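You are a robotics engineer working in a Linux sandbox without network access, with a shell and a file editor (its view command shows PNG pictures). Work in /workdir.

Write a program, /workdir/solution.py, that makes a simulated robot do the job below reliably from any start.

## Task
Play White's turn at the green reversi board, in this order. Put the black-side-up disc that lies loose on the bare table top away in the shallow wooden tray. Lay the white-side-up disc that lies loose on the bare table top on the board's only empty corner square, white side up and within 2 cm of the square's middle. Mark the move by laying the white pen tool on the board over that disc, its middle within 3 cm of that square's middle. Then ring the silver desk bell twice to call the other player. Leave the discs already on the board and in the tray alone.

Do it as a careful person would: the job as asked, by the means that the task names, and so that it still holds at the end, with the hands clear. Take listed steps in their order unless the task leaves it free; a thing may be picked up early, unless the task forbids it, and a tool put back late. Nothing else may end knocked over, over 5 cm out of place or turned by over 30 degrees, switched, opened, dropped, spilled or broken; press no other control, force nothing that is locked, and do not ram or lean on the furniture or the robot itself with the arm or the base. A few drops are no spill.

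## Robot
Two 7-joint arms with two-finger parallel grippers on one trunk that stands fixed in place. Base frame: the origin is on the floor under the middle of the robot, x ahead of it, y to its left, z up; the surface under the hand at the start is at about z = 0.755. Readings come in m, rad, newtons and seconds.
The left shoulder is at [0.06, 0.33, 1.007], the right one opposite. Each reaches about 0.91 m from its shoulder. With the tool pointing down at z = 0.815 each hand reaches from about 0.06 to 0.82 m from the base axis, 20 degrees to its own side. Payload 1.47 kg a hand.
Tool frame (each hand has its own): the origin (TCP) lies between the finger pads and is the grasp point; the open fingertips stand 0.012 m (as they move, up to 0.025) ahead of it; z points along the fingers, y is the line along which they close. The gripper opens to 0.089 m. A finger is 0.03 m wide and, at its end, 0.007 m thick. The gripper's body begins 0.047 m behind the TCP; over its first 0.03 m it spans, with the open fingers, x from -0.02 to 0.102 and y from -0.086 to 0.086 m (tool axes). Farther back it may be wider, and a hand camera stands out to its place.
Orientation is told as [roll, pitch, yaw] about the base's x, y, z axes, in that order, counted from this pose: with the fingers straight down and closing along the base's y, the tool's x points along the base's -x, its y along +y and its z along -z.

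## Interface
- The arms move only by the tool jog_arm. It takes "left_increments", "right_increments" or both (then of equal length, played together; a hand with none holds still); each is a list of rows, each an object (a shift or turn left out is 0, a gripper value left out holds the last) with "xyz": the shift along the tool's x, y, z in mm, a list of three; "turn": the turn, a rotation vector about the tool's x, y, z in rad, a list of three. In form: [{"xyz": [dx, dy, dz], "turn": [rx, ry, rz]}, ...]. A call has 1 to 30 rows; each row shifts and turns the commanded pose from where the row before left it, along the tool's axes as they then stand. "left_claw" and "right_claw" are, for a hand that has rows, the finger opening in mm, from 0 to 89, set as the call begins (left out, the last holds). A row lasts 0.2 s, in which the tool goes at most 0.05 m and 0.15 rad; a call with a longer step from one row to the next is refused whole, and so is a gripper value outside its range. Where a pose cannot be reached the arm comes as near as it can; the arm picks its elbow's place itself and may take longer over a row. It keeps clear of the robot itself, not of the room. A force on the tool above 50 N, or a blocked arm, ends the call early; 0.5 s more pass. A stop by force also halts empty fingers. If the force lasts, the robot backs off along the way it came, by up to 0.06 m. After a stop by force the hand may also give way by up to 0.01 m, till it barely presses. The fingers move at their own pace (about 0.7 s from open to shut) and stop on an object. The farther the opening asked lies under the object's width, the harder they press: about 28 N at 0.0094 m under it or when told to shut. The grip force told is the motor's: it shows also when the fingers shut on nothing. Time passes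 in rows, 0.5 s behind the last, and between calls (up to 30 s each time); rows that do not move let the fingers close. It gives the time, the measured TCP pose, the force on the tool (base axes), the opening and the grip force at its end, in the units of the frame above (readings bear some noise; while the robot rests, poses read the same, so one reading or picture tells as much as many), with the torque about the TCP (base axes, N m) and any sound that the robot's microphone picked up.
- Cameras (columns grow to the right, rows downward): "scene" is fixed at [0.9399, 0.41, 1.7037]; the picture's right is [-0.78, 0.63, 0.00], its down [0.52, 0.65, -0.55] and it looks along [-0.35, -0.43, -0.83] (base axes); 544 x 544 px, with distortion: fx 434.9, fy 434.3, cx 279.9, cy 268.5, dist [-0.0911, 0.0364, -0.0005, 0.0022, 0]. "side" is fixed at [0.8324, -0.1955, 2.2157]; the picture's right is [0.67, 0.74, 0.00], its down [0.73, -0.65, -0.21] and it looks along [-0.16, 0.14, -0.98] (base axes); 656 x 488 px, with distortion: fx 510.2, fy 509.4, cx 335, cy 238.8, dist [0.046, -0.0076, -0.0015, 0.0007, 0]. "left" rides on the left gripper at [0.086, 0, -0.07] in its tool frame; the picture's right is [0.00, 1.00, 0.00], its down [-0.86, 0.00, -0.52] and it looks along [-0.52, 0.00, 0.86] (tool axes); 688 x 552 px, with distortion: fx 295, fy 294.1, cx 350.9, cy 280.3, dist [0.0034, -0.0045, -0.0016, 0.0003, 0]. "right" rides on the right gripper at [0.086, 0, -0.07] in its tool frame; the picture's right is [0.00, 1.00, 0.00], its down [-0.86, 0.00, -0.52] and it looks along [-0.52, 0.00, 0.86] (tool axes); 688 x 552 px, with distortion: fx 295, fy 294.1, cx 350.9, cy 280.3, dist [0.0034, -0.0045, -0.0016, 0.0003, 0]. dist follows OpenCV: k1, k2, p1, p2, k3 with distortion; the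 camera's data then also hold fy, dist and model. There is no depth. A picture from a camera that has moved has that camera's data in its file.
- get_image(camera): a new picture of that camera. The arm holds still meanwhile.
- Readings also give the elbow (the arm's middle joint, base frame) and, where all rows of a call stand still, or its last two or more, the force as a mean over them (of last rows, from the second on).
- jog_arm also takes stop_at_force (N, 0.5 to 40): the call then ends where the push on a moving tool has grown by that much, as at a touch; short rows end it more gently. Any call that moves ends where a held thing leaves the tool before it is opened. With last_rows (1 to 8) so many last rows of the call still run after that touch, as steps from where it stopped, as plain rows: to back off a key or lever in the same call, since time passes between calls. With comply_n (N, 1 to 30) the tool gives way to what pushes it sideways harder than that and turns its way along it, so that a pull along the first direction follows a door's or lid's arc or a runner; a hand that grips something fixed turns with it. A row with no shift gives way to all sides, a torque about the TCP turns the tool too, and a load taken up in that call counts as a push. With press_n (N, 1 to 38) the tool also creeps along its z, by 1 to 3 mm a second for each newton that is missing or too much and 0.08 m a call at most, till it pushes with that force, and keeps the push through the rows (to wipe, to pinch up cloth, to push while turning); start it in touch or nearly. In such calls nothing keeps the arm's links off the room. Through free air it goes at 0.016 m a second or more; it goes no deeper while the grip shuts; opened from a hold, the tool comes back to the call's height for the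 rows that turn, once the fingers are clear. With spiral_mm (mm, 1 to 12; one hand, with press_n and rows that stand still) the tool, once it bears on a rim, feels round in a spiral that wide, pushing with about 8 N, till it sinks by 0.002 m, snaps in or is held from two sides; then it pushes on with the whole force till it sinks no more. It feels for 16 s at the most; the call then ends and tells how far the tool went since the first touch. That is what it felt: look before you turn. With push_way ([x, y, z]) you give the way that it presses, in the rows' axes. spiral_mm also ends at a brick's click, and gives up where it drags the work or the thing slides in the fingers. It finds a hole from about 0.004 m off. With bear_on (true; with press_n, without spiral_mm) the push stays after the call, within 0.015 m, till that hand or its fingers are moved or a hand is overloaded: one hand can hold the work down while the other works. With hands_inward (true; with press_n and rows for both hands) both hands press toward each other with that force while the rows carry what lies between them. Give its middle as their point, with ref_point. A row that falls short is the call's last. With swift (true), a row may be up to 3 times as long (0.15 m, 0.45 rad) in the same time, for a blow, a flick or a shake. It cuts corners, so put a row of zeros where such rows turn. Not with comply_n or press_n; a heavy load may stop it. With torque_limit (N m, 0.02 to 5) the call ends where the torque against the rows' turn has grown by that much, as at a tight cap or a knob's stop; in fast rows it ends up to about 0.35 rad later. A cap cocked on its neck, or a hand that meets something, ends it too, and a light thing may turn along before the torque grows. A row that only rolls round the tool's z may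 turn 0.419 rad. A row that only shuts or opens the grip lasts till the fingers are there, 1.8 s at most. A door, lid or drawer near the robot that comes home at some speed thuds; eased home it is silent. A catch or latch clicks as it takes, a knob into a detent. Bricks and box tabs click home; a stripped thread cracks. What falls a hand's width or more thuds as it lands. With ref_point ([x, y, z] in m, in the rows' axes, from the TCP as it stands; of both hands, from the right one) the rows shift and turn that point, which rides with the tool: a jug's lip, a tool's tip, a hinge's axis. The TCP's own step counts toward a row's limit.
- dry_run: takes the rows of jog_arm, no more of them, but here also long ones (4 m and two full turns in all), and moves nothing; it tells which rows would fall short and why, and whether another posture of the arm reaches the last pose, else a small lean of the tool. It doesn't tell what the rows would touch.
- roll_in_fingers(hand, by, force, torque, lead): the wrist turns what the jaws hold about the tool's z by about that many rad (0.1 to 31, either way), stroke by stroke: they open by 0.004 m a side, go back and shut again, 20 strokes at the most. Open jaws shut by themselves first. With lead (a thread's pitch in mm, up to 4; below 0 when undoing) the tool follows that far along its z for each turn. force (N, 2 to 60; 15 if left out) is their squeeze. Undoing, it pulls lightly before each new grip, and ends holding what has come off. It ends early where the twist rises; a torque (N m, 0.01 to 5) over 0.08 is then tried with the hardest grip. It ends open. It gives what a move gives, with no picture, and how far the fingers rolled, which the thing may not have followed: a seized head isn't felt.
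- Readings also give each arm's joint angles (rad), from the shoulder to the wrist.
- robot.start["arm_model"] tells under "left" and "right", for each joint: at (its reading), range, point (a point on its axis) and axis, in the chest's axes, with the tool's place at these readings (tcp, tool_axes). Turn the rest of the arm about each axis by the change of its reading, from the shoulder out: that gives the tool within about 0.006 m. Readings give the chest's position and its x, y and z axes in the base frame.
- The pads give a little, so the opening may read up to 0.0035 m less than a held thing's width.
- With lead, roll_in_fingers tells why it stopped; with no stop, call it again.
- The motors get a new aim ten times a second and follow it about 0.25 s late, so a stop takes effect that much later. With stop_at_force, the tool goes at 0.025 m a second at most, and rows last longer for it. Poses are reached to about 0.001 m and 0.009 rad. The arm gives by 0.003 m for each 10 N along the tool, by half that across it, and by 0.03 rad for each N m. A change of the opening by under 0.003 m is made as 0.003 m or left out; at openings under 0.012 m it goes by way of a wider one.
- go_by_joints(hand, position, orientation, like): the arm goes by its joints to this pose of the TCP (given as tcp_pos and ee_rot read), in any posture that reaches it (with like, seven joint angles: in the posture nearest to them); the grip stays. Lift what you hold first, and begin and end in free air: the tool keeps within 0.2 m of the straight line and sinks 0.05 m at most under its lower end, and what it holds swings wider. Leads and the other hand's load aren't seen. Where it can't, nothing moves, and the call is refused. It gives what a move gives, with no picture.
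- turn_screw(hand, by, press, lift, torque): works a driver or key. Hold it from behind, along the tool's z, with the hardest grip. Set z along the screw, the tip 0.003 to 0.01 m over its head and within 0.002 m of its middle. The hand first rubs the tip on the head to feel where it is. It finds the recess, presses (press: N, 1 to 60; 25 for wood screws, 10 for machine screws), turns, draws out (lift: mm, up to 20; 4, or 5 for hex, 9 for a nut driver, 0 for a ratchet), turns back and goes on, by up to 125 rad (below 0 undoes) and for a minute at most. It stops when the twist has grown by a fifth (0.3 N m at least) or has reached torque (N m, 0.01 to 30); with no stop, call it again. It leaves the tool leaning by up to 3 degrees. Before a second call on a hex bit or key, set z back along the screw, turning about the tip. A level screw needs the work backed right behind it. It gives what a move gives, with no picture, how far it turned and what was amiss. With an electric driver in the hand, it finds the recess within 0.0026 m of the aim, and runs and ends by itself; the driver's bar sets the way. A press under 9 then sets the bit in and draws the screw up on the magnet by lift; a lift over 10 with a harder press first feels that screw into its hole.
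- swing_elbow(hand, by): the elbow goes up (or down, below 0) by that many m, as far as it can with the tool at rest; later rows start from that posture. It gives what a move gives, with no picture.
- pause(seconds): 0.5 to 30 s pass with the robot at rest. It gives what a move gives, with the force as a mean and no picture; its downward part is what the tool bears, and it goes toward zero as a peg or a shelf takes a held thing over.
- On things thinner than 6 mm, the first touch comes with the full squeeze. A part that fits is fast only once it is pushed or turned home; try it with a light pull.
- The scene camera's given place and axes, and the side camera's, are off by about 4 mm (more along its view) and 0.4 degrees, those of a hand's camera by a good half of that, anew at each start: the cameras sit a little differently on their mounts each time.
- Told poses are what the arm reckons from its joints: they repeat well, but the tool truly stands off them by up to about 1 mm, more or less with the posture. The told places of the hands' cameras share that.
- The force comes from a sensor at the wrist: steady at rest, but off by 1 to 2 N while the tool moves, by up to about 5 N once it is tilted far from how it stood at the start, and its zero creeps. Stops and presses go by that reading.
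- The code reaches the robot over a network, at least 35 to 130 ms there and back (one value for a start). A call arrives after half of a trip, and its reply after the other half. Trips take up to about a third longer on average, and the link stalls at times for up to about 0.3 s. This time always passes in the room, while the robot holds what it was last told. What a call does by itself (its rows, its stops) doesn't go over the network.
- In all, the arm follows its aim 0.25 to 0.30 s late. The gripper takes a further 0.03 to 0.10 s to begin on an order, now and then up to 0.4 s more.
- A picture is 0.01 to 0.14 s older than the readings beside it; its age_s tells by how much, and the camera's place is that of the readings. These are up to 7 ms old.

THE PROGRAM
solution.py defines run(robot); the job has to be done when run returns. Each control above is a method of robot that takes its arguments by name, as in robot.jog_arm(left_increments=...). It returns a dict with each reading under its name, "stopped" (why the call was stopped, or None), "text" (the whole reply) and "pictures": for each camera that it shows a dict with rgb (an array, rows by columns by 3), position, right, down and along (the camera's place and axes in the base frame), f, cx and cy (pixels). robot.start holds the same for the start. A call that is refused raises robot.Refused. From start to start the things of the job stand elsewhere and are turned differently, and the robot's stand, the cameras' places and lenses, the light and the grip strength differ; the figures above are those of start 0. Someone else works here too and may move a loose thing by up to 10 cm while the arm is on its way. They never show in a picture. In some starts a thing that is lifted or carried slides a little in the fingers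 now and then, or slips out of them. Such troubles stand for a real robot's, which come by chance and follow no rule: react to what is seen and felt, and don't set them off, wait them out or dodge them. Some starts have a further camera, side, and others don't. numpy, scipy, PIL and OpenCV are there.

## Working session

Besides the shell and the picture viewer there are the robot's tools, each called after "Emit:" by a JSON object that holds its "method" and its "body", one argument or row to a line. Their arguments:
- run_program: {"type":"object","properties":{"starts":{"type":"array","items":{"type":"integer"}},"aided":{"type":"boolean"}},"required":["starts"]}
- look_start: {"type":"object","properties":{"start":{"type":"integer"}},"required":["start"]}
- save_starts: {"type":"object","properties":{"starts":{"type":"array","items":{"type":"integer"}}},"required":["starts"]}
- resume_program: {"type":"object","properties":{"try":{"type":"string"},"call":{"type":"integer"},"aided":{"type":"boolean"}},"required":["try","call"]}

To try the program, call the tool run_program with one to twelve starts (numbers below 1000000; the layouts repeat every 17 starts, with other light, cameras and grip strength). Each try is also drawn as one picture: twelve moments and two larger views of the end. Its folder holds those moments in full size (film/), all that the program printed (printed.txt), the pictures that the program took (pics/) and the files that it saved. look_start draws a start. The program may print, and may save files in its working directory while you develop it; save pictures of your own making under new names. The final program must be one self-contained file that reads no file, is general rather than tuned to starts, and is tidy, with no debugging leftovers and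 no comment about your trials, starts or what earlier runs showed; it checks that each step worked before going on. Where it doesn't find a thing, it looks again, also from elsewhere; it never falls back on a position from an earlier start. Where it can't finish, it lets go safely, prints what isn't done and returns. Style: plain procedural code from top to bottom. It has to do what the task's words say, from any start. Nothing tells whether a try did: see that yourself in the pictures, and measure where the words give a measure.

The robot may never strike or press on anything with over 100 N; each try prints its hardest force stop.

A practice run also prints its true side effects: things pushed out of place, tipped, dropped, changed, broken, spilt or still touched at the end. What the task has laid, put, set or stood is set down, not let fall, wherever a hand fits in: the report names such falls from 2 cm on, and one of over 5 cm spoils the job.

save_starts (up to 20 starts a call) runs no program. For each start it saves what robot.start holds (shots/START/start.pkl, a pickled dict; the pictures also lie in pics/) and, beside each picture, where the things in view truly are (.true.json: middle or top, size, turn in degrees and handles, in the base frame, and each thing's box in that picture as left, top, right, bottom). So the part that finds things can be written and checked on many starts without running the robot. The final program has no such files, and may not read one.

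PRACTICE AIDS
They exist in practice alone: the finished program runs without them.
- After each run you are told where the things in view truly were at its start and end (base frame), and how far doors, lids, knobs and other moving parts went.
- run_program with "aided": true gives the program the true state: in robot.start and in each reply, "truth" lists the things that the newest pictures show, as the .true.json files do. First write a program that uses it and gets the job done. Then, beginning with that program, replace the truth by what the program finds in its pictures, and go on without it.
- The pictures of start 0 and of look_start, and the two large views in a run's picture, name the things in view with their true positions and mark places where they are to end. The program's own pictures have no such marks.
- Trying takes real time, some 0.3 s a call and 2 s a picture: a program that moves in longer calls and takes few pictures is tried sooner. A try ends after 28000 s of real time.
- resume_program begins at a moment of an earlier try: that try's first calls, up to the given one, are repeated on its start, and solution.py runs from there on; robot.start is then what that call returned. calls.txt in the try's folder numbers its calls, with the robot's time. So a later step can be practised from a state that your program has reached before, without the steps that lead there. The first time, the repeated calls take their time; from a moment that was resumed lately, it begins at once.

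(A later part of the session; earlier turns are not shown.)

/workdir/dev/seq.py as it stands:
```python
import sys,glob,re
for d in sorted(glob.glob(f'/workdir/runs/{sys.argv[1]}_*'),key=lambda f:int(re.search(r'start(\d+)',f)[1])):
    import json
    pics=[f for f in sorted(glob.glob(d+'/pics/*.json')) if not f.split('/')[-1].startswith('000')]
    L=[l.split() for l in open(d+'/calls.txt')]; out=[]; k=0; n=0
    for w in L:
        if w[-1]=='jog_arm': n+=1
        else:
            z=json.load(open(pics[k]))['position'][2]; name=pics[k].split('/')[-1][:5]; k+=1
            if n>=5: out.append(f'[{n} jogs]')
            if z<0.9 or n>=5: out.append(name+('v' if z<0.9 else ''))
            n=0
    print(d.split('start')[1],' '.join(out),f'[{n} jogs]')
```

Emit:
{"method": "run_program", "body": {
  "starts": [1013,1014,1015,1016,1017,1018,1019,1020,1021,1022,1023,1024]
}}

```text
start 1013: the program ran to its end; ended at 200 s after 150 calls; force stops 0; side effects: none; picture: runs/030_start1013/film.png
truly, at the start (base frame, m): reversi disc middle [0.381, 0.132, 0.728], turned 2.0 degrees; disc tray top [0.545, 0.15, 0.729], turned -90.0 degrees; reversi disc middle [0.448, 0.031, 0.728], turned 123.0 degrees; board square a eight top [0.603, -0.103, 0.778], turned -90.0 degrees; pen tool middle [0.276, -0.07, 0.73], turned -90.0 degrees; reversi board middle [0.75, -0.25, 0.769], turned -90.0 degrees; bell plunger middle [0.74, 0.12, 0.783], slid to -0.0 (shut 0.0, open 0.005); reversi disc middle [0.602, -0.189, 0.781], turned 78.0 degrees; reversi disc middle [0.563, 0.2, 0.733], turned -90.0 degrees; reversi disc middle [0.601, -0.228, 0.781], turned -171.0 degrees; reversi disc middle [0.529, 0.15, 0.733], turned -40.0 degrees; reversi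 disc middle [0.604, -0.271, 0.781], turned -60.0 degrees; disc tray middle [0.545, 0.15, 0.733], turned -90.0 degrees; reversi disc middle [0.645, -0.143, 0.781], turned 179.0 degrees; reversi disc middle [0.643, -0.187, 0.781], turned -70.0 degrees; reversi disc middle [0.644, -0.23, 0.781], turned 41.0 degrees
truly, at the end (base frame, m): reversi disc middle [0.568, 0.15, 0.733], turned 1.0 degrees; disc tray top [0.545, 0.15, 0.729], turned -90.0 degrees; reversi disc middle [0.608, -0.103, 0.781], turned 113.0 degrees; board square a eight top [0.603, -0.103, 0.778], turned -90.0 degrees; pen tool middle [0.597, -0.1, 0.79], turned 2.0 degrees; reversi board middle [0.75, -0.25, 0.769], turned -90.0 degrees; bell plunger middle [0.74, 0.12, 0.783], slid to -0.0 (shut 0.0, open 0.005); hand gel cap middle [0.508, -0.63, 0.805], turned -70.0 degrees; hand gel bottle middle [0.508, -0.63, 0.764], turned -70.0 degrees; tablet middle [0.608, -0.657, 0.801], turned -118.0 degrees; reversi disc middle [0.605, -0.399, 0.781], turned 88.0 degrees; reversi disc middle [0.603, -0.354, 0.781], turned 51.0 degrees; tablet stand middle [0.608, -0.657, 0.775], turned -118.0 degrees; reversi disc middle [0.646, -0.4, 0.781], turned -77.0 degrees; reversi disc middle [0.601, -0.313, 0.781], turned -23.0 degrees; reversi disc middle [0.645, -0.357, 0.781], turned 14.0 degrees
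truly, parts that move: bell plunger slides from 0 (shut) to 5 (open) mm: -0 at the start, -0 to 4.8 on the way, -0 at the end; zero key slides from 0 (shut) to 2 (open) mm: -0 at the start, -0 to -0 on the way, -0 at the end; count key slides from 0 (shut) to 3 (open) mm: -0 at the start, -0 to -0 on the way, -0 at the end
White's turn is played.

start 1014: the program ran to its end; ended at 197 s after 136 calls; force stops 0; side effects: none; picture: runs/030_start1014/film.png
truly, at the start (base frame, m): reversi disc middle [0.416, 0.129, 0.728], turned -177.0 degrees; disc tray top [0.545, 0.15, 0.729], turned -90.0 degrees; reversi disc middle [0.394, -0.019, 0.728], turned 109.0 degrees; board square a eight top [0.603, -0.103, 0.778], turned -90.0 degrees; pen tool middle [0.277, -0.058, 0.73], turned -90.0 degrees; reversi board middle [0.75, -0.25, 0.769], turned -90.0 degrees; bell plunger middle [0.74, 0.12, 0.783], slid to -0.0 (shut 0.0, open 0.005); reversi disc middle [0.563, 0.2, 0.733], turned -90.0 degrees; reversi disc middle [0.529, 0.15, 0.733], turned -40.0 degrees; disc tray middle [0.545, 0.15, 0.733], turned -90.0 degrees; reversi disc middle [0.602, -0.189, 0.781], turned 78.0 degrees; reversi disc middle [0.601, -0.228, 0.781], turned -171.0 degrees; reversi disc middle [0.645, -0.143, 0.781], turned 179.0 degrees; reversi disc middle [0.643, -0.186, 0.781], turned -70.0 degrees; reversi disc middle [0.562, 0.1, 0.733], turned 10.0 degrees; reversi disc middle [0.604, -0.27, 0.781], turned -60.0 degrees
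truly, at the end (base frame, m): reversi disc middle [0.568, 0.15, 0.733], turned -178.0 degrees; disc tray top [0.545, 0.15, 0.729], turned -90.0 degrees; reversi disc middle [0.61, -0.101, 0.781], turned 110.0 degrees; board square a eight top [0.603, -0.103, 0.778], turned -90.0 degrees; pen tool middle [0.6, -0.099, 0.79], turned -1.0 degrees; reversi board middle [0.75, -0.25, 0.769], turned -90.0 degrees; bell plunger middle [0.74, 0.12, 0.783], slid to -0.0 (shut 0.0, open 0.005); hand gel cap middle [0.508, -0.63, 0.805], turned -70.0 degrees; hand gel bottle middle [0.508, -0.63, 0.764], turned -70.0 degrees; tablet middle [0.608, -0.656, 0.801], turned -118.0 degrees; reversi disc middle [0.605, -0.399, 0.781], turned 88.0 degrees; reversi disc middle [0.604, -0.354, 0.781], turned 51.0 degrees; tablet stand middle [0.609, -0.657, 0.775], turned -118.0 degrees; reversi disc middle [0.646, -0.399, 0.781], turned -77.0 degrees; reversi disc middle [0.601, -0.313, 0.781], turned -23.0 degrees; reversi disc middle [0.645, -0.357, 0.781], turned 14.0 degrees
truly, parts that move: bell plunger slides from 0 (shut) to 5 (open) mm: -0 at the start, -0 to 5 on the way, -0 at the end; zero key slides from 0 (shut) to 2 (open) mm: -0 at the start, -0 to -0 on the way, -0 at the end; count key slides from 0 (shut) to 3 (open) mm: -0 at the start, -0 to -0 on the way, -0 at the end
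White's turn is played.

start 1015: the program ran to its end; ended at 197 s after 133 calls; force stops 0; side effects: none; picture: runs/030_start1015/film.png
truly, at the start (base frame, m): reversi disc middle [0.41, 0.133, 0.728], turned 93.0 degrees; disc tray top [0.545, 0.15, 0.729], turned -90.0 degrees; reversi disc middle [0.392, -0.026, 0.728], turned 124.0 degrees; board square a eight top [0.603, -0.103, 0.778], turned -90.0 degrees; pen tool middle [0.286, -0.061, 0.73], turned -90.0 degrees; reversi board middle [0.75, -0.25, 0.769], turned -90.0 degrees; bell plunger middle [0.74, 0.12, 0.783], slid to -0.0 (shut 0.0, open 0.005); reversi disc middle [0.602, -0.189, 0.781], turned 78.0 degrees; reversi disc middle [0.601, -0.228, 0.781], turned -171.0 degrees; reversi disc middle [0.604, -0.271, 0.781], turned -60.0 degrees; reversi disc middle [0.601, -0.313, 0.781], turned -23.0 degrees; reversi disc middle [0.643, -0.187, 0.781], turned -70.0 degrees; reversi disc middle [0.644, -0.23, 0.781], turned 41.0 degrees; reversi disc middle [0.645, -0.143, 0.781], turned 179.0 degrees; reversi disc middle [0.645, -0.269, 0.781], turned 115.0 degrees; reversi disc middle [0.603, -0.354, 0.781], turned 51.0 degrees
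truly, at the end (base frame, m): reversi disc middle [0.568, 0.15, 0.733], turned 93.0 degrees; disc tray top [0.545, 0.15, 0.729], turned -90.0 degrees; reversi disc middle [0.61, -0.103, 0.781], turned 124.0 degrees; board square a eight top [0.603, -0.103, 0.778], turned -90.0 degrees; pen tool middle [0.599, -0.1, 0.79], turned 0.0 degrees; reversi board middle [0.75, -0.25, 0.769], turned -90.0 degrees; bell plunger middle [0.741, 0.12, 0.783], slid to -0.0 (shut 0.0, open 0.005); hand gel cap middle [0.508, -0.63, 0.805], turned -70.0 degrees; hand gel bottle middle [0.508, -0.63, 0.764], turned -70.0 degrees; tablet middle [0.608, -0.657, 0.801], turned -118.0 degrees; reversi disc middle [0.605, -0.399, 0.781], turned 88.0 degrees; reversi disc middle [0.603, -0.354, 0.781], turned 51.0 degrees; tablet stand middle [0.608, -0.657, 0.775], turned -118.0 degrees; reversi disc middle [0.646, -0.4, 0.781], turned -77.0 degrees; reversi disc middle [0.601, -0.313, 0.781], turned -23.0 degrees; reversi disc middle [0.645, -0.357, 0.781], turned 14.0 degrees
truly, parts that move: bell plunger slides from 0 (shut) to 5 (open) mm: -0 at the start, -0 to 4.9 on the way, -0 at the end; zero key slides from 0 (shut) to 2 (open) mm: -0 at the start, -0 to -0 on the way, -0 at the end; count key slides from 0 (shut) to 3 (open) mm: -0 at the start, -0 to -0 on the way, -0 at the end
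White's turn is played.

start 1016: the program ran to its end; ended at 184 s after 130 calls; force stops 0; side effects: none; picture: runs/030_start1016/film.png
truly, at the start (base frame, m): reversi disc middle [0.412, 0.117, 0.728], turned 152.0 degrees; disc tray top [0.595, 0.15, 0.729], turned -90.0 degrees; reversi disc middle [0.496, 0.047, 0.728], turned 53.0 degrees; board square a eight top [0.653, -0.103, 0.778], turned -90.0 degrees; pen tool middle [0.384, -0.057, 0.73], turned -90.0 degrees; reversi board middle [0.8, -0.25, 0.769], turned -90.0 degrees; bell plunger middle [0.79, 0.12, 0.783], slid to -0.0 (shut 0.0, open 0.005); reversi disc middle [0.652, -0.189, 0.781], turned 78.0 degrees; reversi disc middle [0.651, -0.228, 0.781], turned -171.0 degrees; reversi disc middle [0.695, -0.143, 0.781], turned 179.0 degrees; reversi disc middle [0.654, -0.27, 0.781], turned -60.0 degrees; reversi disc middle [0.693, -0.186, 0.781], turned -70.0 degrees; reversi disc middle [0.694, -0.23, 0.781], turned 41.0 degrees; reversi disc middle [0.579, 0.15, 0.733], turned -40.0 degrees; reversi disc middle [0.651, -0.313, 0.781], turned -23.0 degrees; disc tray middle [0.595, 0.15, 0.733], turned -90.0 degrees
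truly, at the end (base frame, m): reversi disc middle [0.618, 0.151, 0.733], turned 152.0 degrees; disc tray top [0.595, 0.15, 0.729], turned -90.0 degrees; reversi disc middle [0.661, -0.104, 0.781], turned 58.0 degrees; board square a eight top [0.653, -0.103, 0.778], turned -90.0 degrees; pen tool middle [0.648, -0.1, 0.79], turned 0.0 degrees; reversi board middle [0.8, -0.25, 0.769], turned -90.0 degrees; bell plunger middle [0.791, 0.12, 0.783], slid to -0.0 (shut 0.0, open 0.005); hand gel cap middle [0.558, -0.63, 0.805], turned -70.0 degrees; hand gel bottle middle [0.558, -0.63, 0.764], turned -70.0 degrees; tablet middle [0.658, -0.656, 0.801], turned -118.0 degrees; reversi disc middle [0.655, -0.399, 0.781], turned 88.0 degrees; reversi disc middle [0.654, -0.354, 0.781], turned 51.0 degrees; tablet stand middle [0.659, -0.657, 0.775], turned -118.0 degrees; reversi disc middle [0.651, -0.313, 0.781], turned -23.0 degrees; reversi disc middle [0.696, -0.399, 0.781], turned -77.0 degrees; black clock key middle [0.402, -0.896, 0.779], slid to -0.0 (shut 0.0, open 0.004)
truly, parts that move: bell plunger slides from 0 (shut) to 5 (open) mm: -0 at the start, -0 to 4.8 on the way, -0 at the end; black clock key slides from 0 (shut) to 4 (open) mm: -0 at the start, -0 to -0 on the way, -0 at the end; zero key slides from 0 (shut) to 2 (open) mm: -0 at the start, -0 to -0 on the way, -0 at the end; count key slides from 0 (shut) to 3 (open) mm: -0 at the start, -0 to -0 on the way, -0 at the end
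White's turn is played.

start 1017: the program ran to its end; ended at 184 s after 117 calls; force stops 0; side effects: none; picture: runs/030_start1017/film.png
truly, at the start (base frame, m): reversi disc middle [0.435, 0.081, 0.728], turned 73.0 degrees; disc tray top [0.595, 0.1, 0.729], turned -90.0 degrees; reversi disc middle [0.449, -0.041, 0.728], turned 92.0 degrees; board square a eight top [0.653, -0.153, 0.778], turned -90.0 degrees; pen tool middle [0.402, -0.115, 0.73], turned -90.0 degrees; reversi board middle [0.8, -0.3, 0.769], turned -90.0 degrees; bell plunger middle [0.79, 0.07, 0.783], slid to -0.0 (shut 0.0, open 0.005); reversi disc middle [0.652, -0.239, 0.781], turned 78.0 degrees; reversi disc middle [0.613, 0.15, 0.733], turned -90.0 degrees; reversi disc middle [0.651, -0.278, 0.781], turned -171.0 degrees; reversi disc middle [0.695, -0.193, 0.781], turned 179.0 degrees; reversi disc middle [0.693, -0.237, 0.781], turned -70.0 degrees; reversi disc middle [0.654, -0.321, 0.781], turned -60.0 degrees; reversi disc middle [0.579, 0.1, 0.733], turned -40.0 degrees; disc tray middle [0.595, 0.1, 0.733], turned -90.0 degrees; reversi disc middle [0.694, -0.28, 0.781], turned 41.0 degrees
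truly, at the end (base frame, m): reversi disc middle [0.617, 0.1, 0.733], turned 73.0 degrees; disc tray top [0.595, 0.1, 0.729], turned -90.0 degrees; reversi disc middle [0.658, -0.154, 0.781], turned 92.0 degrees; board square a eight top [0.653, -0.153, 0.778], turned -90.0 degrees; pen tool middle [0.65, -0.147, 0.79], turned 0.0 degrees; reversi board middle [0.8, -0.3, 0.769], turned -90.0 degrees; bell plunger middle [0.791, 0.069, 0.783], slid to -0.0 (shut 0.0, open 0.005); hand gel cap middle [0.558, -0.68, 0.805], turned -70.0 degrees; hand gel bottle middle [0.558, -0.68, 0.764], turned -70.0 degrees; reversi disc middle [0.655, -0.449, 0.781], turned 88.0 degrees; reversi disc middle [0.653, -0.404, 0.781], turned 51.0 degrees; reversi disc middle [0.651, -0.363, 0.781], turned -23.0 degrees; tablet middle [0.658, -0.707, 0.801], turned -118.0 degrees; reversi disc middle [0.696, -0.45, 0.781], turned -77.0 degrees; reversi disc middle [0.654, -0.321, 0.781], turned -60.0 degrees; reversi disc middle [0.695, -0.407, 0.781], turned 14.0 degrees
truly, parts that move: bell plunger slides from 0 (shut) to 5 (open) mm: -0 at the start, -0 to 4.8 on the way, -0 at the end; zero key slides from 0 (shut) to 2 (open) mm: -0 at the start, -0 to -0 on the way, -0 at the end; count key slides from 0 (shut) to 3 (open) mm: -0 at the start, -0 to -0 on the way, -0 at the end
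White's turn is played.

start 1018: the program ran to its end; ended at 175 s after 131 calls; force stops 0; side effects: none; picture: runs/030_start1018/film.png
truly, at the start (base frame, m): reversi disc middle [0.313, 0.09, 0.728], turned -119.0 degrees; disc tray top [0.545, 0.15, 0.729], turned -90.0 degrees; reversi disc middle [0.41, 0.001, 0.728], turned 116.0 degrees; board square a eight top [0.603, -0.103, 0.778], turned -90.0 degrees; pen tool middle [0.294, -0.071, 0.73], turned -90.0 degrees; reversi board middle [0.75, -0.25, 0.769], turned -90.0 degrees; bell plunger middle [0.74, 0.12, 0.783], slid to -0.0 (shut 0.0, open 0.005); reversi disc middle [0.602, -0.189, 0.781], turned 78.0 degrees; reversi disc middle [0.601, -0.228, 0.781], turned -171.0 degrees; reversi disc middle [0.645, -0.143, 0.781], turned 179.0 degrees; reversi disc middle [0.643, -0.187, 0.781], turned -70.0 degrees; reversi disc middle [0.604, -0.271, 0.781], turned -60.0 degrees; reversi disc middle [0.644, -0.23, 0.781], turned 41.0 degrees; reversi disc middle [0.601, -0.313, 0.781], turned -23.0 degrees; reversi disc middle [0.645, -0.269, 0.781], turned 115.0 degrees; reversi disc middle [0.687, -0.186, 0.781], turned 142.0 degrees
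truly, at the end (base frame, m): reversi disc middle [0.567, 0.149, 0.733], turned -119.0 degrees; disc tray top [0.545, 0.15, 0.729], turned -90.0 degrees; reversi disc middle [0.609, -0.103, 0.781], turned 117.0 degrees; board square a eight top [0.603, -0.103, 0.778], turned -90.0 degrees; pen tool middle [0.598, -0.099, 0.79], turned 0.0 degrees; reversi board middle [0.75, -0.25, 0.769], turned -90.0 degrees; bell plunger middle [0.74, 0.12, 0.783], slid to -0.0 (shut 0.0, open 0.005); hand gel cap middle [0.508, -0.63, 0.805], turned -70.0 degrees; hand gel bottle middle [0.508, -0.63, 0.764], turned -70.0 degrees; tablet middle [0.608, -0.657, 0.801], turned -118.0 degrees; reversi disc middle [0.605, -0.399, 0.781], turned 88.0 degrees; reversi disc middle [0.603, -0.354, 0.781], turned 51.0 degrees; tablet stand middle [0.608, -0.657, 0.775], turned -118.0 degrees; reversi disc middle [0.646, -0.4, 0.781], turned -77.0 degrees; reversi disc middle [0.601, -0.313, 0.781], turned -23.0 degrees; reversi disc middle [0.645, -0.357, 0.781], turned 14.0 degrees
truly, parts that move: bell plunger slides from 0 (shut) to 5 (open) mm: -0 at the start, -0 to 4.9 on the way, -0 at the end; zero key slides from 0 (shut) to 2 (open) mm: -0 at the start, -0 to -0 on the way, -0 at the end; count key slides from 0 (shut) to 3 (open) mm: -0 at the start, -0 to -0 on the way, -0 at the end
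White's turn is played.

start 1019: the program ran to its end; ended at 178 s after 134 calls; force stops 0; side effects: none; picture: runs/030_start1019/film.png
truly, at the start (base frame, m): reversi disc middle [0.358, 0.152, 0.728], turned -86.0 degrees; disc tray top [0.545, 0.2, 0.729], turned -90.0 degrees; reversi disc middle [0.387, 0.042, 0.728], turned 84.0 degrees; board square a eight top [0.603, -0.053, 0.778], turned -90.0 degrees; pen tool middle [0.34, 0.0, 0.73], turned -90.0 degrees; reversi board middle [0.75, -0.2, 0.769], turned -90.0 degrees; bell plunger middle [0.74, 0.17, 0.783], slid to -0.0 (shut 0.0, open 0.005); reversi disc middle [0.604, -0.221, 0.781], turned -60.0 degrees; reversi disc middle [0.601, -0.178, 0.781], turned -171.0 degrees; reversi disc middle [0.645, -0.219, 0.781], turned 115.0 degrees; reversi disc middle [0.644, -0.18, 0.781], turned 41.0 degrees; reversi disc middle [0.601, -0.263, 0.781], turned -23.0 degrees; reversi disc middle [0.602, -0.139, 0.781], turned 78.0 degrees; reversi disc middle [0.647, -0.261, 0.781], turned -134.0 degrees; reversi disc middle [0.643, -0.137, 0.781], turned -70.0 degrees; reversi disc middle [0.687, -0.222, 0.781], turned -33.0 degrees
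truly, at the end (base frame, m): reversi disc middle [0.567, 0.199, 0.733], turned -86.0 degrees; disc tray top [0.545, 0.2, 0.729], turned -90.0 degrees; reversi disc middle [0.608, -0.054, 0.781], turned 83.0 degrees; board square a eight top [0.603, -0.053, 0.778], turned -90.0 degrees; pen tool middle [0.596, -0.05, 0.79], turned 0.0 degrees; reversi board middle [0.75, -0.2, 0.769], turned -90.0 degrees; bell plunger middle [0.74, 0.17, 0.783], slid to -0.0 (shut 0.0, open 0.005); hand gel cap middle [0.508, -0.58, 0.805], turned -70.0 degrees; hand gel bottle middle [0.508, -0.58, 0.764], turned -70.0 degrees; tablet middle [0.608, -0.607, 0.801], turned -118.0 degrees; tablet stand middle [0.608, -0.607, 0.775], turned -118.0 degrees; reversi disc middle [0.605, -0.349, 0.781], turned 88.0 degrees; black clock key middle [0.352, -0.846, 0.779], slid to -0.0 (shut 0.0, open 0.004); reversi disc middle [0.603, -0.304, 0.781], turned 51.0 degrees; reversi disc middle [0.646, -0.35, 0.781], turned -77.0 degrees; reversi disc middle [0.601, -0.263, 0.781], turned -23.0 degrees
truly, parts that move: bell plunger slides from 0 (shut) to 5 (open) mm: -0 at the start, -0 to 4.8 on the way, -0 at the end; black clock key slides from 0 (shut) to 4 (open) mm: -0 at the start, -0 to -0 on the way, -0 at the end; zero key slides from 0 (shut) to 2 (open) mm: -0 at the start, -0 to -0 on the way, -0 at the end; count key slides from 0 (shut) to 3 (open) mm: -0 at the start, -0 to -0 on the way, -0 at the end
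White's turn is played.

start 1020: the program ran to its end; ended at 175 s after 119 calls; force stops 0; side effects: none; picture: runs/030_start1020/film.png
truly, at the start (base frame, m): reversi disc middle [0.369, 0.165, 0.728], turned 121.0 degrees; disc tray top [0.545, 0.2, 0.729], turned -90.0 degrees; reversi disc middle [0.416, 0.051, 0.728], turned 37.0 degrees; board square a eight top [0.603, -0.053, 0.778], turned -90.0 degrees; pen tool middle [0.353, -0.011, 0.73], turned -90.0 degrees; reversi board middle [0.75, -0.2, 0.769], turned -90.0 degrees; bell plunger middle [0.74, 0.17, 0.783], slid to -0.0 (shut 0.0, open 0.005); reversi disc middle [0.602, -0.139, 0.781], turned 78.0 degrees; reversi disc middle [0.563, 0.25, 0.733], turned -90.0 degrees; reversi disc middle [0.601, -0.178, 0.781], turned -171.0 degrees; reversi disc middle [0.529, 0.2, 0.733], turned -40.0 degrees; disc tray middle [0.545, 0.2, 0.733], turned -90.0 degrees; reversi disc middle [0.645, -0.093, 0.781], turned 179.0 degrees; reversi disc middle [0.643, -0.137, 0.781], turned -70.0 degrees; reversi disc middle [0.604, -0.221, 0.781], turned -60.0 degrees; reversi disc middle [0.644, -0.18, 0.781], turned 41.0 degrees
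truly, at the end (base frame, m): reversi disc middle [0.567, 0.2, 0.733], turned 121.0 degrees; disc tray top [0.545, 0.2, 0.729], turned -90.0 degrees; reversi disc middle [0.611, -0.054, 0.781], turned 37.0 degrees; board square a eight top [0.603, -0.053, 0.778], turned -90.0 degrees; pen tool middle [0.6, -0.048, 0.79], turned 0.0 degrees; reversi board middle [0.75, -0.2, 0.769], turned -90.0 degrees; bell plunger middle [0.741, 0.17, 0.783], slid to -0.0 (shut 0.0, open 0.005); hand gel cap middle [0.508, -0.58, 0.805], turned -70.0 degrees; hand gel bottle middle [0.508, -0.58, 0.764], turned -70.0 degrees; tablet middle [0.608, -0.607, 0.801], turned -118.0 degrees; tablet stand middle [0.608, -0.607, 0.775], turned -118.0 degrees; reversi disc middle [0.605, -0.349, 0.781], turned 88.0 degrees; black clock key middle [0.352, -0.846, 0.779], slid to -0.0 (shut 0.0, open 0.004); reversi disc middle [0.603, -0.304, 0.781], turned 51.0 degrees; reversi disc middle [0.646, -0.35, 0.781], turned -77.0 degrees; reversi disc middle [0.601, -0.263, 0.781], turned -23.0 degrees
truly, parts that move: bell plunger slides from 0 (shut) to 5 (open) mm: -0 at the start, -0 to 5 on the way, -0 at the end; black clock key slides from 0 (shut) to 4 (open) mm: -0 at the start, -0 to -0 on the way, -0 at the end; zero key slides from 0 (shut) to 2 (open) mm: -0 at the start, -0 to -0 on the way, -0 at the end; count key slides from 0 (shut) to 3 (open) mm: -0 at the start, -0 to -0 on the way, -0 at the end
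White's turn is played.

start 1021: the program ran to its end; ended at 169 s after 117 calls; force stops 0; side effects: none; picture: runs/030_start1021/film.png
truly, at the start (base frame, m): reversi disc middle [0.371, 0.164, 0.728], turned 162.0 degrees; disc tray top [0.545, 0.2, 0.729], turned -90.0 degrees; reversi disc middle [0.395, 0.056, 0.728], turned 80.0 degrees; board square a eight top [0.603, -0.053, 0.778], turned -90.0 degrees; pen tool middle [0.333, -0.013, 0.73], turned -90.0 degrees; reversi board middle [0.75, -0.2, 0.769], turned -90.0 degrees; bell plunger middle [0.74, 0.17, 0.783], slid to -0.0 (shut 0.0, open 0.005); reversi disc middle [0.529, 0.2, 0.733], turned -40.0 degrees; disc tray middle [0.545, 0.2, 0.733], turned -90.0 degrees; reversi disc middle [0.563, 0.25, 0.733], turned -90.0 degrees; reversi disc middle [0.602, -0.139, 0.781], turned 78.0 degrees; reversi disc middle [0.601, -0.178, 0.781], turned -171.0 degrees; reversi disc middle [0.562, 0.15, 0.733], turned 10.0 degrees; reversi disc middle [0.604, -0.22, 0.781], turned -60.0 degrees; reversi disc middle [0.645, -0.093, 0.781], turned 179.0 degrees; reversi disc middle [0.643, -0.136, 0.781], turned -70.0 degrees
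truly, at the end (base frame, m): reversi disc middle [0.568, 0.2, 0.733], turned 162.0 degrees; disc tray top [0.545, 0.2, 0.729], turned -90.0 degrees; reversi disc middle [0.609, -0.052, 0.781], turned 80.0 degrees; board square a eight top [0.603, -0.053, 0.778], turned -90.0 degrees; pen tool middle [0.599, -0.049, 0.79], turned 0.0 degrees; reversi board middle [0.75, -0.2, 0.769], turned -90.0 degrees; bell plunger middle [0.74, 0.17, 0.783], slid to -0.0 (shut 0.0, open 0.005); hand gel cap middle [0.508, -0.58, 0.805], turned -70.0 degrees; hand gel bottle middle [0.508, -0.58, 0.764], turned -70.0 degrees; tablet middle [0.608, -0.606, 0.801], turned -118.0 degrees; tablet stand middle [0.609, -0.607, 0.775], turned -118.0 degrees; reversi disc middle [0.605, -0.349, 0.781], turned 88.0 degrees; black clock key middle [0.352, -0.846, 0.779], slid to -0.0 (shut 0.0, open 0.004); reversi disc middle [0.604, -0.304, 0.781], turned 51.0 degrees; reversi disc middle [0.646, -0.349, 0.781], turned -77.0 degrees; reversi disc middle [0.601, -0.263, 0.781], turned -23.0 degrees
truly, parts that move: bell plunger slides from 0 (shut) to 5 (open) mm: -0 at the start, -0 to 4.8 on the way, -0 at the end; black clock key slides from 0 (shut) to 4 (open) mm: -0 at the start, -0 to -0 on the way, -0 at the end; zero key slides from 0 (shut) to 2 (open) mm: -0 at the start, -0 to -0 on the way, -0 at the end; count key slides from 0 (shut) to 3 (open) mm: -0 at the start, -0 to -0 on the way, -0 at the end
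White's turn is played.

start 1022: the program ran to its end; ended at 306 s after 212 calls; force stops 0; side effects: pen tool tipped; picture: runs/030_start1022/film.png
truly, at the start (base frame, m): reversi disc middle [0.349, 0.104, 0.728], turned -145.0 degrees; disc tray top [0.545, 0.2, 0.729], turned -90.0 degrees; reversi disc middle [0.39, 0.05, 0.728], turned -90.0 degrees; board square a eight top [0.603, -0.053, 0.778], turned -90.0 degrees; pen tool middle [0.315, -0.026, 0.73], turned -90.0 degrees; reversi board middle [0.75, -0.2, 0.769], turned -90.0 degrees; bell plunger middle [0.74, 0.17, 0.783], slid to -0.0 (shut 0.0, open 0.005); reversi disc middle [0.602, -0.139, 0.781], turned 78.0 degrees; reversi disc middle [0.601, -0.178, 0.781], turned -171.0 degrees; reversi disc middle [0.604, -0.221, 0.781], turned -60.0 degrees; reversi disc middle [0.643, -0.137, 0.781], turned -70.0 degrees; reversi disc middle [0.644, -0.18, 0.781], turned 41.0 degrees; reversi disc middle [0.645, -0.093, 0.781], turned 179.0 degrees; reversi disc middle [0.601, -0.263, 0.781], turned -23.0 degrees; reversi disc middle [0.645, -0.219, 0.781], turned 115.0 degrees; reversi disc middle [0.647, -0.261, 0.781], turned -134.0 degrees
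truly, at the end (base frame, m): reversi disc middle [0.569, 0.198, 0.733], turned -145.0 degrees; disc tray top [0.545, 0.2, 0.729], turned -90.0 degrees; reversi disc middle [0.608, -0.054, 0.781], turned -90.0 degrees; board square a eight top [0.603, -0.053, 0.778], turned -90.0 degrees; pen tool middle [0.428, -0.063, 0.749], turned 2.0 degrees; reversi board middle [0.75, -0.2, 0.769], turned -90.0 degrees; bell plunger middle [0.74, 0.17, 0.783], slid to -0.0 (shut 0.0, open 0.005); hand gel cap middle [0.508, -0.58, 0.805], turned -70.0 degrees; hand gel bottle middle [0.508, -0.58, 0.764], turned -70.0 degrees; tablet middle [0.608, -0.607, 0.801], turned -118.0 degrees; tablet stand middle [0.608, -0.607, 0.775], turned -118.0 degrees; reversi disc middle [0.605, -0.349, 0.781], turned 88.0 degrees; black clock key middle [0.352, -0.846, 0.779], slid to -0.0 (shut 0.0, open 0.004); reversi disc middle [0.603, -0.304, 0.781], turned 51.0 degrees; reversi disc middle [0.646, -0.35, 0.781], turned -77.0 degrees; reversi disc middle [0.601, -0.263, 0.781], turned -23.0 degrees
truly, parts that move: bell plunger slides from 0 (shut) to 5 (open) mm: -0 at the start, -0 to -0 on the way, -0 at the end; black clock key slides from 0 (shut) to 4 (open) mm: -0 at the start, -0 to -0 on the way, -0 at the end; zero key slides from 0 (shut) to 2 (open) mm: -0 at the start, -0 to -0 on the way, -0 at the end; count key slides from 0 (shut) to 3 (open) mm: -0 at the start, -0 to -0 on the way, -0 at the end
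Stopped: the pen tool was not found. Not done: lay the pen tool over the white disc; ring the bell twice.

start 1023: the program ran to its end; ended at 196 s after 136 calls; force stops 0; side effects: none; picture: runs/030_start1023/film.png
truly, at the start (base frame, m): reversi disc middle [0.312, 0.094, 0.728], turned 158.0 degrees; disc tray top [0.545, 0.15, 0.729], turned -90.0 degrees; reversi disc middle [0.39, 0.0, 0.728], turned -90.0 degrees; board square a eight top [0.603, -0.103, 0.778], turned -90.0 degrees; pen tool middle [0.294, -0.071, 0.73], turned -90.0 degrees; reversi board middle [0.75, -0.25, 0.769], turned -90.0 degrees; bell plunger middle [0.74, 0.12, 0.783], slid to -0.0 (shut 0.0, open 0.005); reversi disc middle [0.602, -0.189, 0.781], turned 78.0 degrees; reversi disc middle [0.601, -0.228, 0.781], turned -171.0 degrees; reversi disc middle [0.645, -0.143, 0.781], turned 179.0 degrees; reversi disc middle [0.643, -0.187, 0.781], turned -70.0 degrees; reversi disc middle [0.604, -0.271, 0.781], turned -60.0 degrees; reversi disc middle [0.644, -0.23, 0.781], turned 41.0 degrees; reversi disc middle [0.529, 0.15, 0.733], turned -40.0 degrees; reversi disc middle [0.563, 0.2, 0.733], turned -90.0 degrees; disc tray middle [0.545, 0.15, 0.733], turned -90.0 degrees
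truly, at the end (base frame, m): reversi disc middle [0.568, 0.15, 0.733], turned 157.0 degrees; disc tray top [0.545, 0.15, 0.729], turned -90.0 degrees; reversi disc middle [0.61, -0.103, 0.781], turned -148.0 degrees; board square a eight top [0.603, -0.103, 0.778], turned -90.0 degrees; pen tool middle [0.6, -0.099, 0.79], turned 0.0 degrees; reversi board middle [0.75, -0.25, 0.769], turned -90.0 degrees; bell plunger middle [0.741, 0.12, 0.783], slid to -0.0 (shut 0.0, open 0.005); hand gel cap middle [0.508, -0.63, 0.805], turned -70.0 degrees; hand gel bottle middle [0.508, -0.63, 0.764], turned -70.0 degrees; tablet middle [0.608, -0.657, 0.801], turned -118.0 degrees; reversi disc middle [0.605, -0.399, 0.781], turned 88.0 degrees; reversi disc middle [0.603, -0.354, 0.781], turned 51.0 degrees; tablet stand middle [0.608, -0.657, 0.775], turned -118.0 degrees; reversi disc middle [0.646, -0.4, 0.781], turned -77.0 degrees; reversi disc middle [0.601, -0.313, 0.781], turned -23.0 degrees; reversi disc middle [0.645, -0.357, 0.781], turned 14.0 degrees
truly, parts that move: bell plunger slides from 0 (shut) to 5 (open) mm: -0 at the start, -0 to 4.9 on the way, -0 at the end; zero key slides from 0 (shut) to 2 (open) mm: -0 at the start, -0 to -0 on the way, -0 at the end; count key slides from 0 (shut) to 3 (open) mm: -0 at the start, -0 to -0 on the way, -0 at the end
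White's turn is played.

start 1024: the program ran to its end; ended at 181 s after 121 calls; force stops 0; side effects: none; picture: runs/030_start1024/film.png
truly, at the start (base frame, m): reversi disc middle [0.371, 0.109, 0.728], turned -50.0 degrees; disc tray top [0.595, 0.15, 0.729], turned -90.0 degrees; reversi disc middle [0.464, 0.026, 0.728], turned 43.0 degrees; board square a eight top [0.653, -0.103, 0.778], turned -90.0 degrees; pen tool middle [0.344, -0.071, 0.73], turned -90.0 degrees; reversi board middle [0.8, -0.25, 0.769], turned -90.0 degrees; bell plunger middle [0.79, 0.12, 0.783], slid to -0.0 (shut 0.0, open 0.005); reversi disc middle [0.579, 0.15, 0.733], turned -40.0 degrees; reversi disc middle [0.613, 0.2, 0.733], turned -90.0 degrees; disc tray middle [0.595, 0.15, 0.733], turned -90.0 degrees; reversi disc middle [0.652, -0.189, 0.781], turned 78.0 degrees; reversi disc middle [0.651, -0.228, 0.781], turned -171.0 degrees; reversi disc middle [0.612, 0.1, 0.733], turned 10.0 degrees; reversi disc middle [0.695, -0.143, 0.781], turned 179.0 degrees; reversi disc middle [0.693, -0.186, 0.781], turned -70.0 degrees; reversi disc middle [0.654, -0.27, 0.781], turned -60.0 degrees
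truly, at the end (base frame, m): reversi disc middle [0.618, 0.15, 0.733], turned -50.0 degrees; disc tray top [0.595, 0.15, 0.729], turned -90.0 degrees; reversi disc middle [0.659, -0.102, 0.781], turned 43.0 degrees; board square a eight top [0.653, -0.103, 0.778], turned -90.0 degrees; pen tool middle [0.65, -0.098, 0.79], turned 0.0 degrees; reversi board middle [0.8, -0.25, 0.769], turned -90.0 degrees; bell plunger middle [0.791, 0.12, 0.783], slid to -0.0 (shut 0.0, open 0.005); hand gel cap middle [0.558, -0.63, 0.805], turned -70.0 degrees; hand gel bottle middle [0.558, -0.63, 0.764], turned -70.0 degrees; tablet middle [0.658, -0.656, 0.801], turned -118.0 degrees; reversi disc middle [0.655, -0.399, 0.781], turned 88.0 degrees; reversi disc middle [0.654, -0.354, 0.781], turned 51.0 degrees; tablet stand middle [0.659, -0.657, 0.775], turned -118.0 degrees; reversi disc middle [0.651, -0.313, 0.781], turned -23.0 degrees; reversi disc middle [0.696, -0.399, 0.781], turned -77.0 degrees; black clock key middle [0.402, -0.896, 0.779], slid to -0.0 (shut 0.0, open 0.004)
truly, parts that move: bell plunger slides from 0 (shut) to 5 (open) mm: -0 at the start, -0 to 5 on the way, -0 at the end; black clock key slides from 0 (shut) to 4 (open) mm: -0 at the start, -0 to -0 on the way, -0 at the end; zero key slides from 0 (shut) to 2 (open) mm: -0 at the start, -0 to -0 on the way, -0 at the end; count key slides from 0 (shut) to 3 (open) mm: -0 at the start, -0 to -0 on the way, -0 at the end
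White's turn is played.
```

```bash
cd /workdir; python dev/seq.py 030; ls runs/030_start1022/pics | grep png | tr '\n' ' '; python - <<'E'
import cv2,numpy as np,glob
fs=[f for f in sorted(glob.glob('runs/030_start1022/pics/*_right.png')) if int(f.split('/')[-1][:3])>=100][:20]
r=[]
for f in fs:
    im=cv2.resize(cv2.imread(f),(344,276),interpolation=cv2.INTER_AREA)
    cv2.putText(im,f.split('/')[-1][:3],(4,20),0,0.7,(0,0,255),2); r.append(im)
cv2.imwrite('m1.png',np.vstack([np.hstack(r[i:i+4]) for i in range(0,20,4)]))
E
```

```text
1013 048_lv 051_lv [8 jogs] 062_l 090_rv 093_rv [8 jogs] 104_r 116_rv 118_rv [7 jogs] 128_r 136_rv [11 jogs] 158_r [9 jogs]
1014 053_lv 063_lv 066_lv [8 jogs] 077_l 105_rv 107_rv [8 jogs] 118_r 130_rv 132_rv [9 jogs] 144_r [9 jogs]
1015 042_lv 044_lv [8 jogs] 055_l 083_rv 085_rv [8 jogs] 097_r 108_rv 111_rv [7 jogs] 120_r 127_rv 129_rv [9 jogs] 141_r [9 jogs]
1016 041_lv 043_lv [8 jogs] 054_l 087_rv 098_rv 100_rv [8 jogs] 111_r 123_rv 125_rv [9 jogs] 137_r [9 jogs]
1017 045_lv 047_lv [8 jogs] 058_l 084_rv 086_rv [8 jogs] 097_r 108_rv 110_rv [9 jogs] 122_r [9 jogs]
1018 051_lv 054_lv [8 jogs] 065_l 097_rv 100_rv [8 jogs] 111_r 123_rv 125_rv [9 jogs] 137_r [9 jogs]
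1019 048_lv 051_lv [8 jogs] 062_l 090_rv 093_rv [8 jogs] 104_r 116_rv 126_rv 128_rv [9 jogs] 140_r [9 jogs]
1020 044_lv 047_lv [8 jogs] 058_l 084_rv 086_rv [8 jogs] 098_r 109_rv 111_rv [9 jogs] 123_r [9 jogs]
1021 039_lv 041_lv [8 jogs] 052_l 082_rv 085_rv [8 jogs] 096_r 108_rv 110_rv [9 jogs] 122_r [9 jogs]
1022 050_lv 060_lv 062_lv [8 jogs] 074_l 104_rv 106_rv [8 jogs] 117_r 129_rv 131_rv [7 jogs] 141_r [1 jogs]
1023 053_lv 056_lv [8 jogs] 067_l 095_rv 105_rv 107_rv [8 jogs] 118_r 130_rv 132_rv [9 jogs] 144_r [9 jogs]
1024 049_lv 052_lv [8 jogs] 063_l 087_rv 089_rv [8 jogs] 101_r 112_rv 114_rv [9 jogs] 126_r [9 jogs]
000_left.png 000_right.png 000_scene.png 000_side.png 004_right.png 008_left.png 010_left.png 012_left.png 015_left.png 017_left.png 019_left.png 021_left.png 024_left.png 026_left.png 028_left.png 031_left.png 033_left.png 036_left.png 038_left.png 040_left.png 042_left.png 045_left.png 047_left.png 050_left.png 053_left.png 055_left.png 057_left.png 060_left.png 062_left.png 074_left.png 076_left.png 080_right.png 083_right.png 085_right.png 087_right.png 090_right.png 092_right.png 095_right.png 097_right.png 099_right.png 102_right.png 104_right.png 106_right.png 117_right.png 120_right.png 122_right.png 124_right.png 127_right.png 129_right.png 131_right.png 141_right.png 143_right.png 145_right.png 147_right.png 149_right.png 151_right.png 154_right.png 156_scene.png 157_right.png 158_left.png 159_side.png 161_right.png 163_right.png 165_right.png 169_left.png 172_left.png 174_left.png 178_right.png 180_right.png 182_right.png 184_right.png 186_right.png 189_right.png 191_right.png 193_right.png 195_right.png 198_right.png 201_left.png 204_left.png 206_left.png 209_right.png 212_right.png 214_right.png 217_left.png 220_left.png 222_left.png 225_right.png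 227_right.png 229_right.png 231_right.png 234_right.png 236_right.png 238_right.png 240_right.png 242_right.png 244_right.png 
```

View /workdir/m1.png

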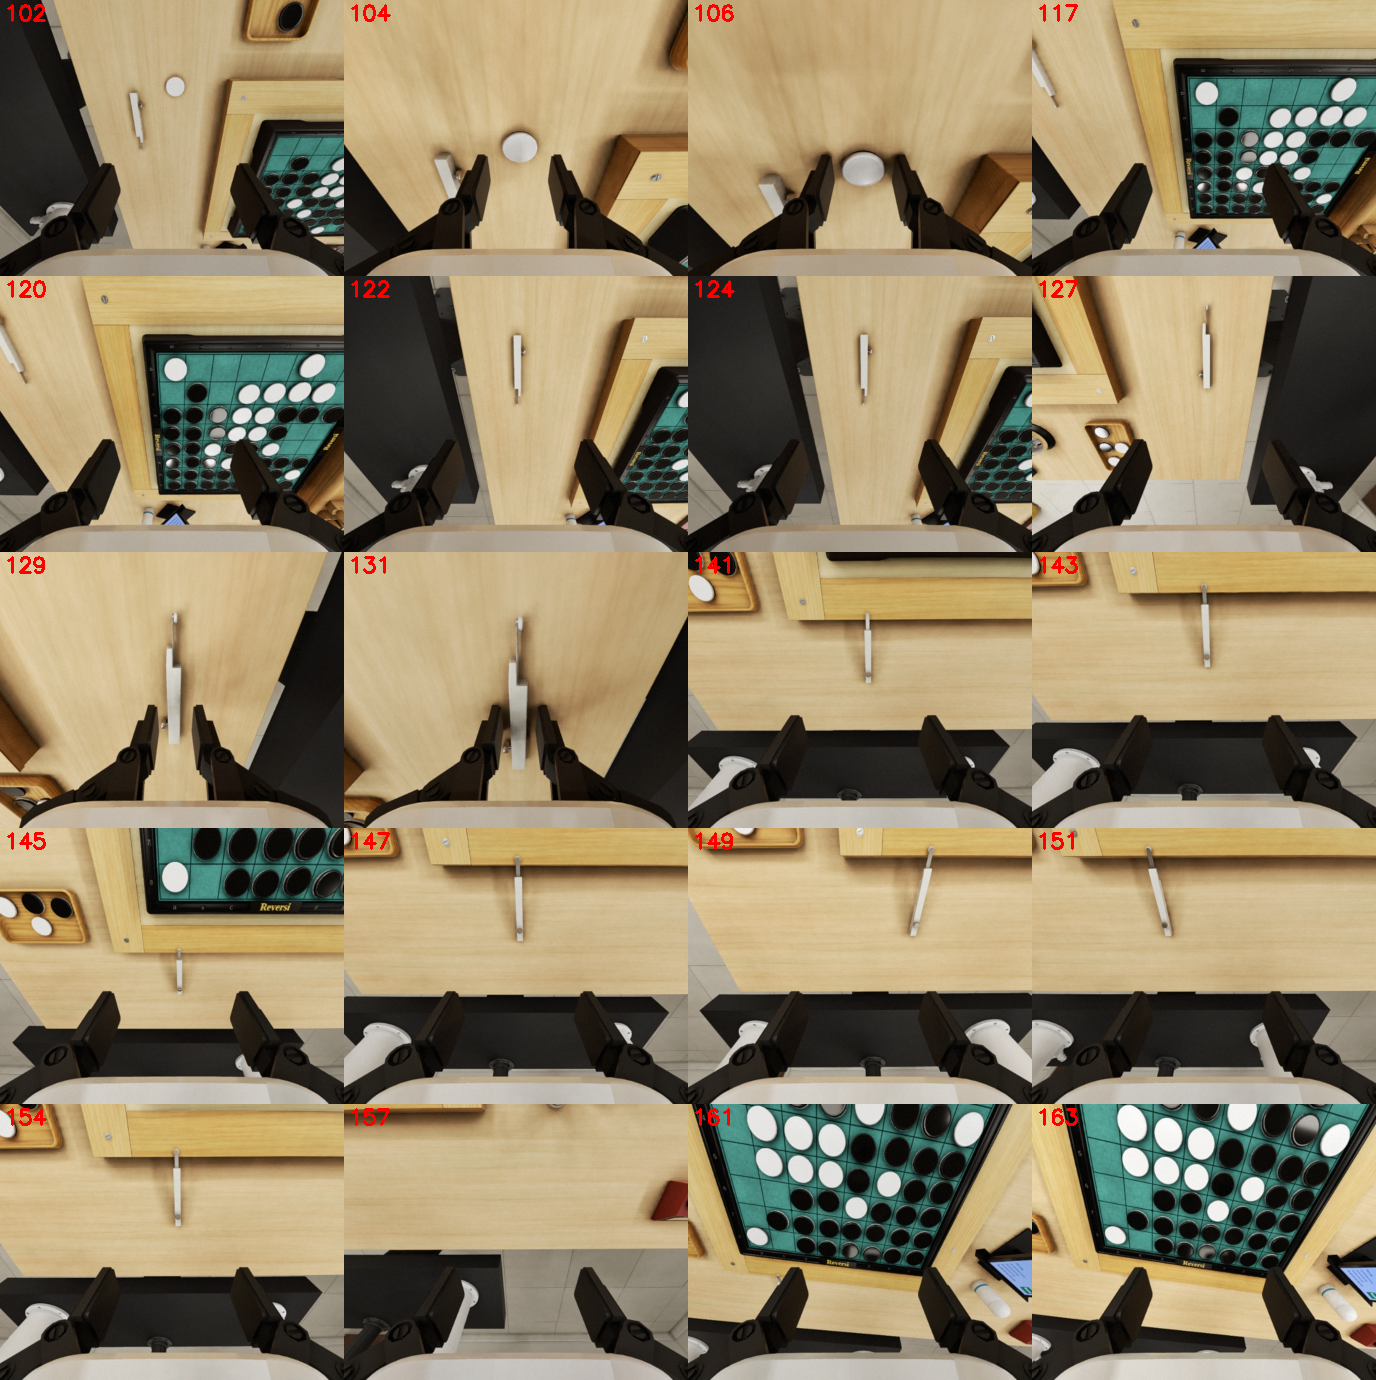

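```bash
cd /workdir; grep -h -c "" /dev/null; for f in runs/*/log.txt; do grep -H "TRUTH pen" $f | awk '$NF>40' | sed 's/runs\///; s/\/log.txt: */ /' ; done; cat dev/harness.py | head -60
```

```text
0
015_start126 306.4       TRUTH pen [0.454, -0.08, 0.73] yaw -77.0 tilt 180
015_start126 326.0       TRUTH pen [0.598, -0.096, 0.79] yaw -90.0 tilt 179
022_start139 153.6       TRUTH pen [0.495, -0.089, 0.766] yaw -93.0 tilt 90
024_start140 163.3       TRUTH pen [0.503, -0.081, 0.748] yaw 13.0 tilt 94
024_start140 474.8       TRUTH pen [0.654, -0.104, 0.79] yaw 0.0 tilt 90
024_start143 183.8       TRUTH pen [0.439, -0.072, 0.731] yaw 76.0 tilt 90
024_start143 277.8       TRUTH pen [0.601, -0.103, 0.79] yaw 0.0 tilt 90
025_start137 190.4       TRUTH pen [0.586, -0.045, 0.787] yaw -6.0 tilt 90
025_start137 207.1       TRUTH pen [0.602, -0.052, 0.79] yaw 1.0 tilt 90
025_start139 176.4       TRUTH pen [0.428, -0.117, 0.731] yaw 68.0 tilt 90
025_start140 170.0       TRUTH pen [0.52, -0.116, 0.76] yaw 0.0 tilt 90
025_start140 195.9       TRUTH pen [0.504, -0.106, 0.752] yaw -6.0 tilt 90
025_start140 223.5       TRUTH pen [0.643, -0.103, 0.795] yaw 0.0 tilt 90
025_start143 209.2       TRUTH pen [0.513, -0.101, 0.766] yaw 62.0 tilt 90
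025_start144 206.0       TRUTH pen [0.454, -0.159, 0.751] yaw 30.0 tilt 90
import sys,pickle,glob,re,numpy as np
sys.path.insert(0,'/workdir/dev')
from main import *
import main as M
from data import bodies
np.set_printoptions(suppress=True,linewidth=200,precision=4)
Z=0.7244
def tr(t):
    """truth by name"""
    o={}; c=lambda x:np.array(x.get('centre',x.get('top')),float)
    o['black'],o['white']=c(t[0]),c(t[2]); o['black_t'],o['white_t']=t[0].get('tilt'),t[2].get('tilt')
    for x in t:
        n=x['name']
        if n=='disc tray' and 'top' in x: o['tray']=c(x)
        if n=='pen tool': o['pen']=c(x); o['pen_yaw']=np.radians(x['yaw'])
        if n=='reversi board': o['board']=c(x)
        if n=='bell plunger': o['bell']=c(x)
        if n.startswith('board square'): o['square']=c(x)
    return o
def make_job(t):
    job={'table':Z,'gripped':False,'waiting':[]}
    empty=np.zeros((8,8),bool); empty[7,7]=empty[6,7]=empty[7,6]=empty[7,5]=empty[7,4]=True
    job['board']={'kind':'board','middle':at_height(t['board'],Z+FELT_HEIGHT),'yaw':np.pi/2,'empty':empty}
    job['bell']={'kind':'bell','middle':at_height(t['bell'],Z),'yaw':0.}
    m=at_height(t['tray'],Z)
    job['tray']={'kind':'tray','middle':m,'yaw':np.pi/2,'discs':[{'kind':k,'middle':m+d} for k,d in zip(('black','white','white'),np.array([[.017,-.05,.005],[-.016,0,.005],[.018,.05,.005]]))]}
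    return job
def pics(runs):
    for run in sorted(glob.glob(f'/workdir/runs/{runs}')):
        known={}
        for f in sorted(glob.glob(run+'/p*_x_*.pkl'),key=lambda f:int(re.search(r'/p(\d+)_',f)[1])):
            d=pickle.load(open(f,'rb')); known.update(tr(d['truth'])); t=dict(known)
            if not all(k in t for k in('board','bell','tray')): continue
            yield f[14:],d,t
def true_thing(t,kind):
    p=t[kind].copy(); yaw=0.
    if kind in('tray','bell'): p[2]=Z; yaw=np.pi/2*(kind=='tray')
    elif kind=='pen':
        yaw=t['pen_yaw']; p[2]-=0.0057; p=p+about_z(yaw)@[-0.0205,-0.004,0]
    else: p[2]-=0.0032
    return {'kind':kind,'middle':p,'yaw':yaw}
```

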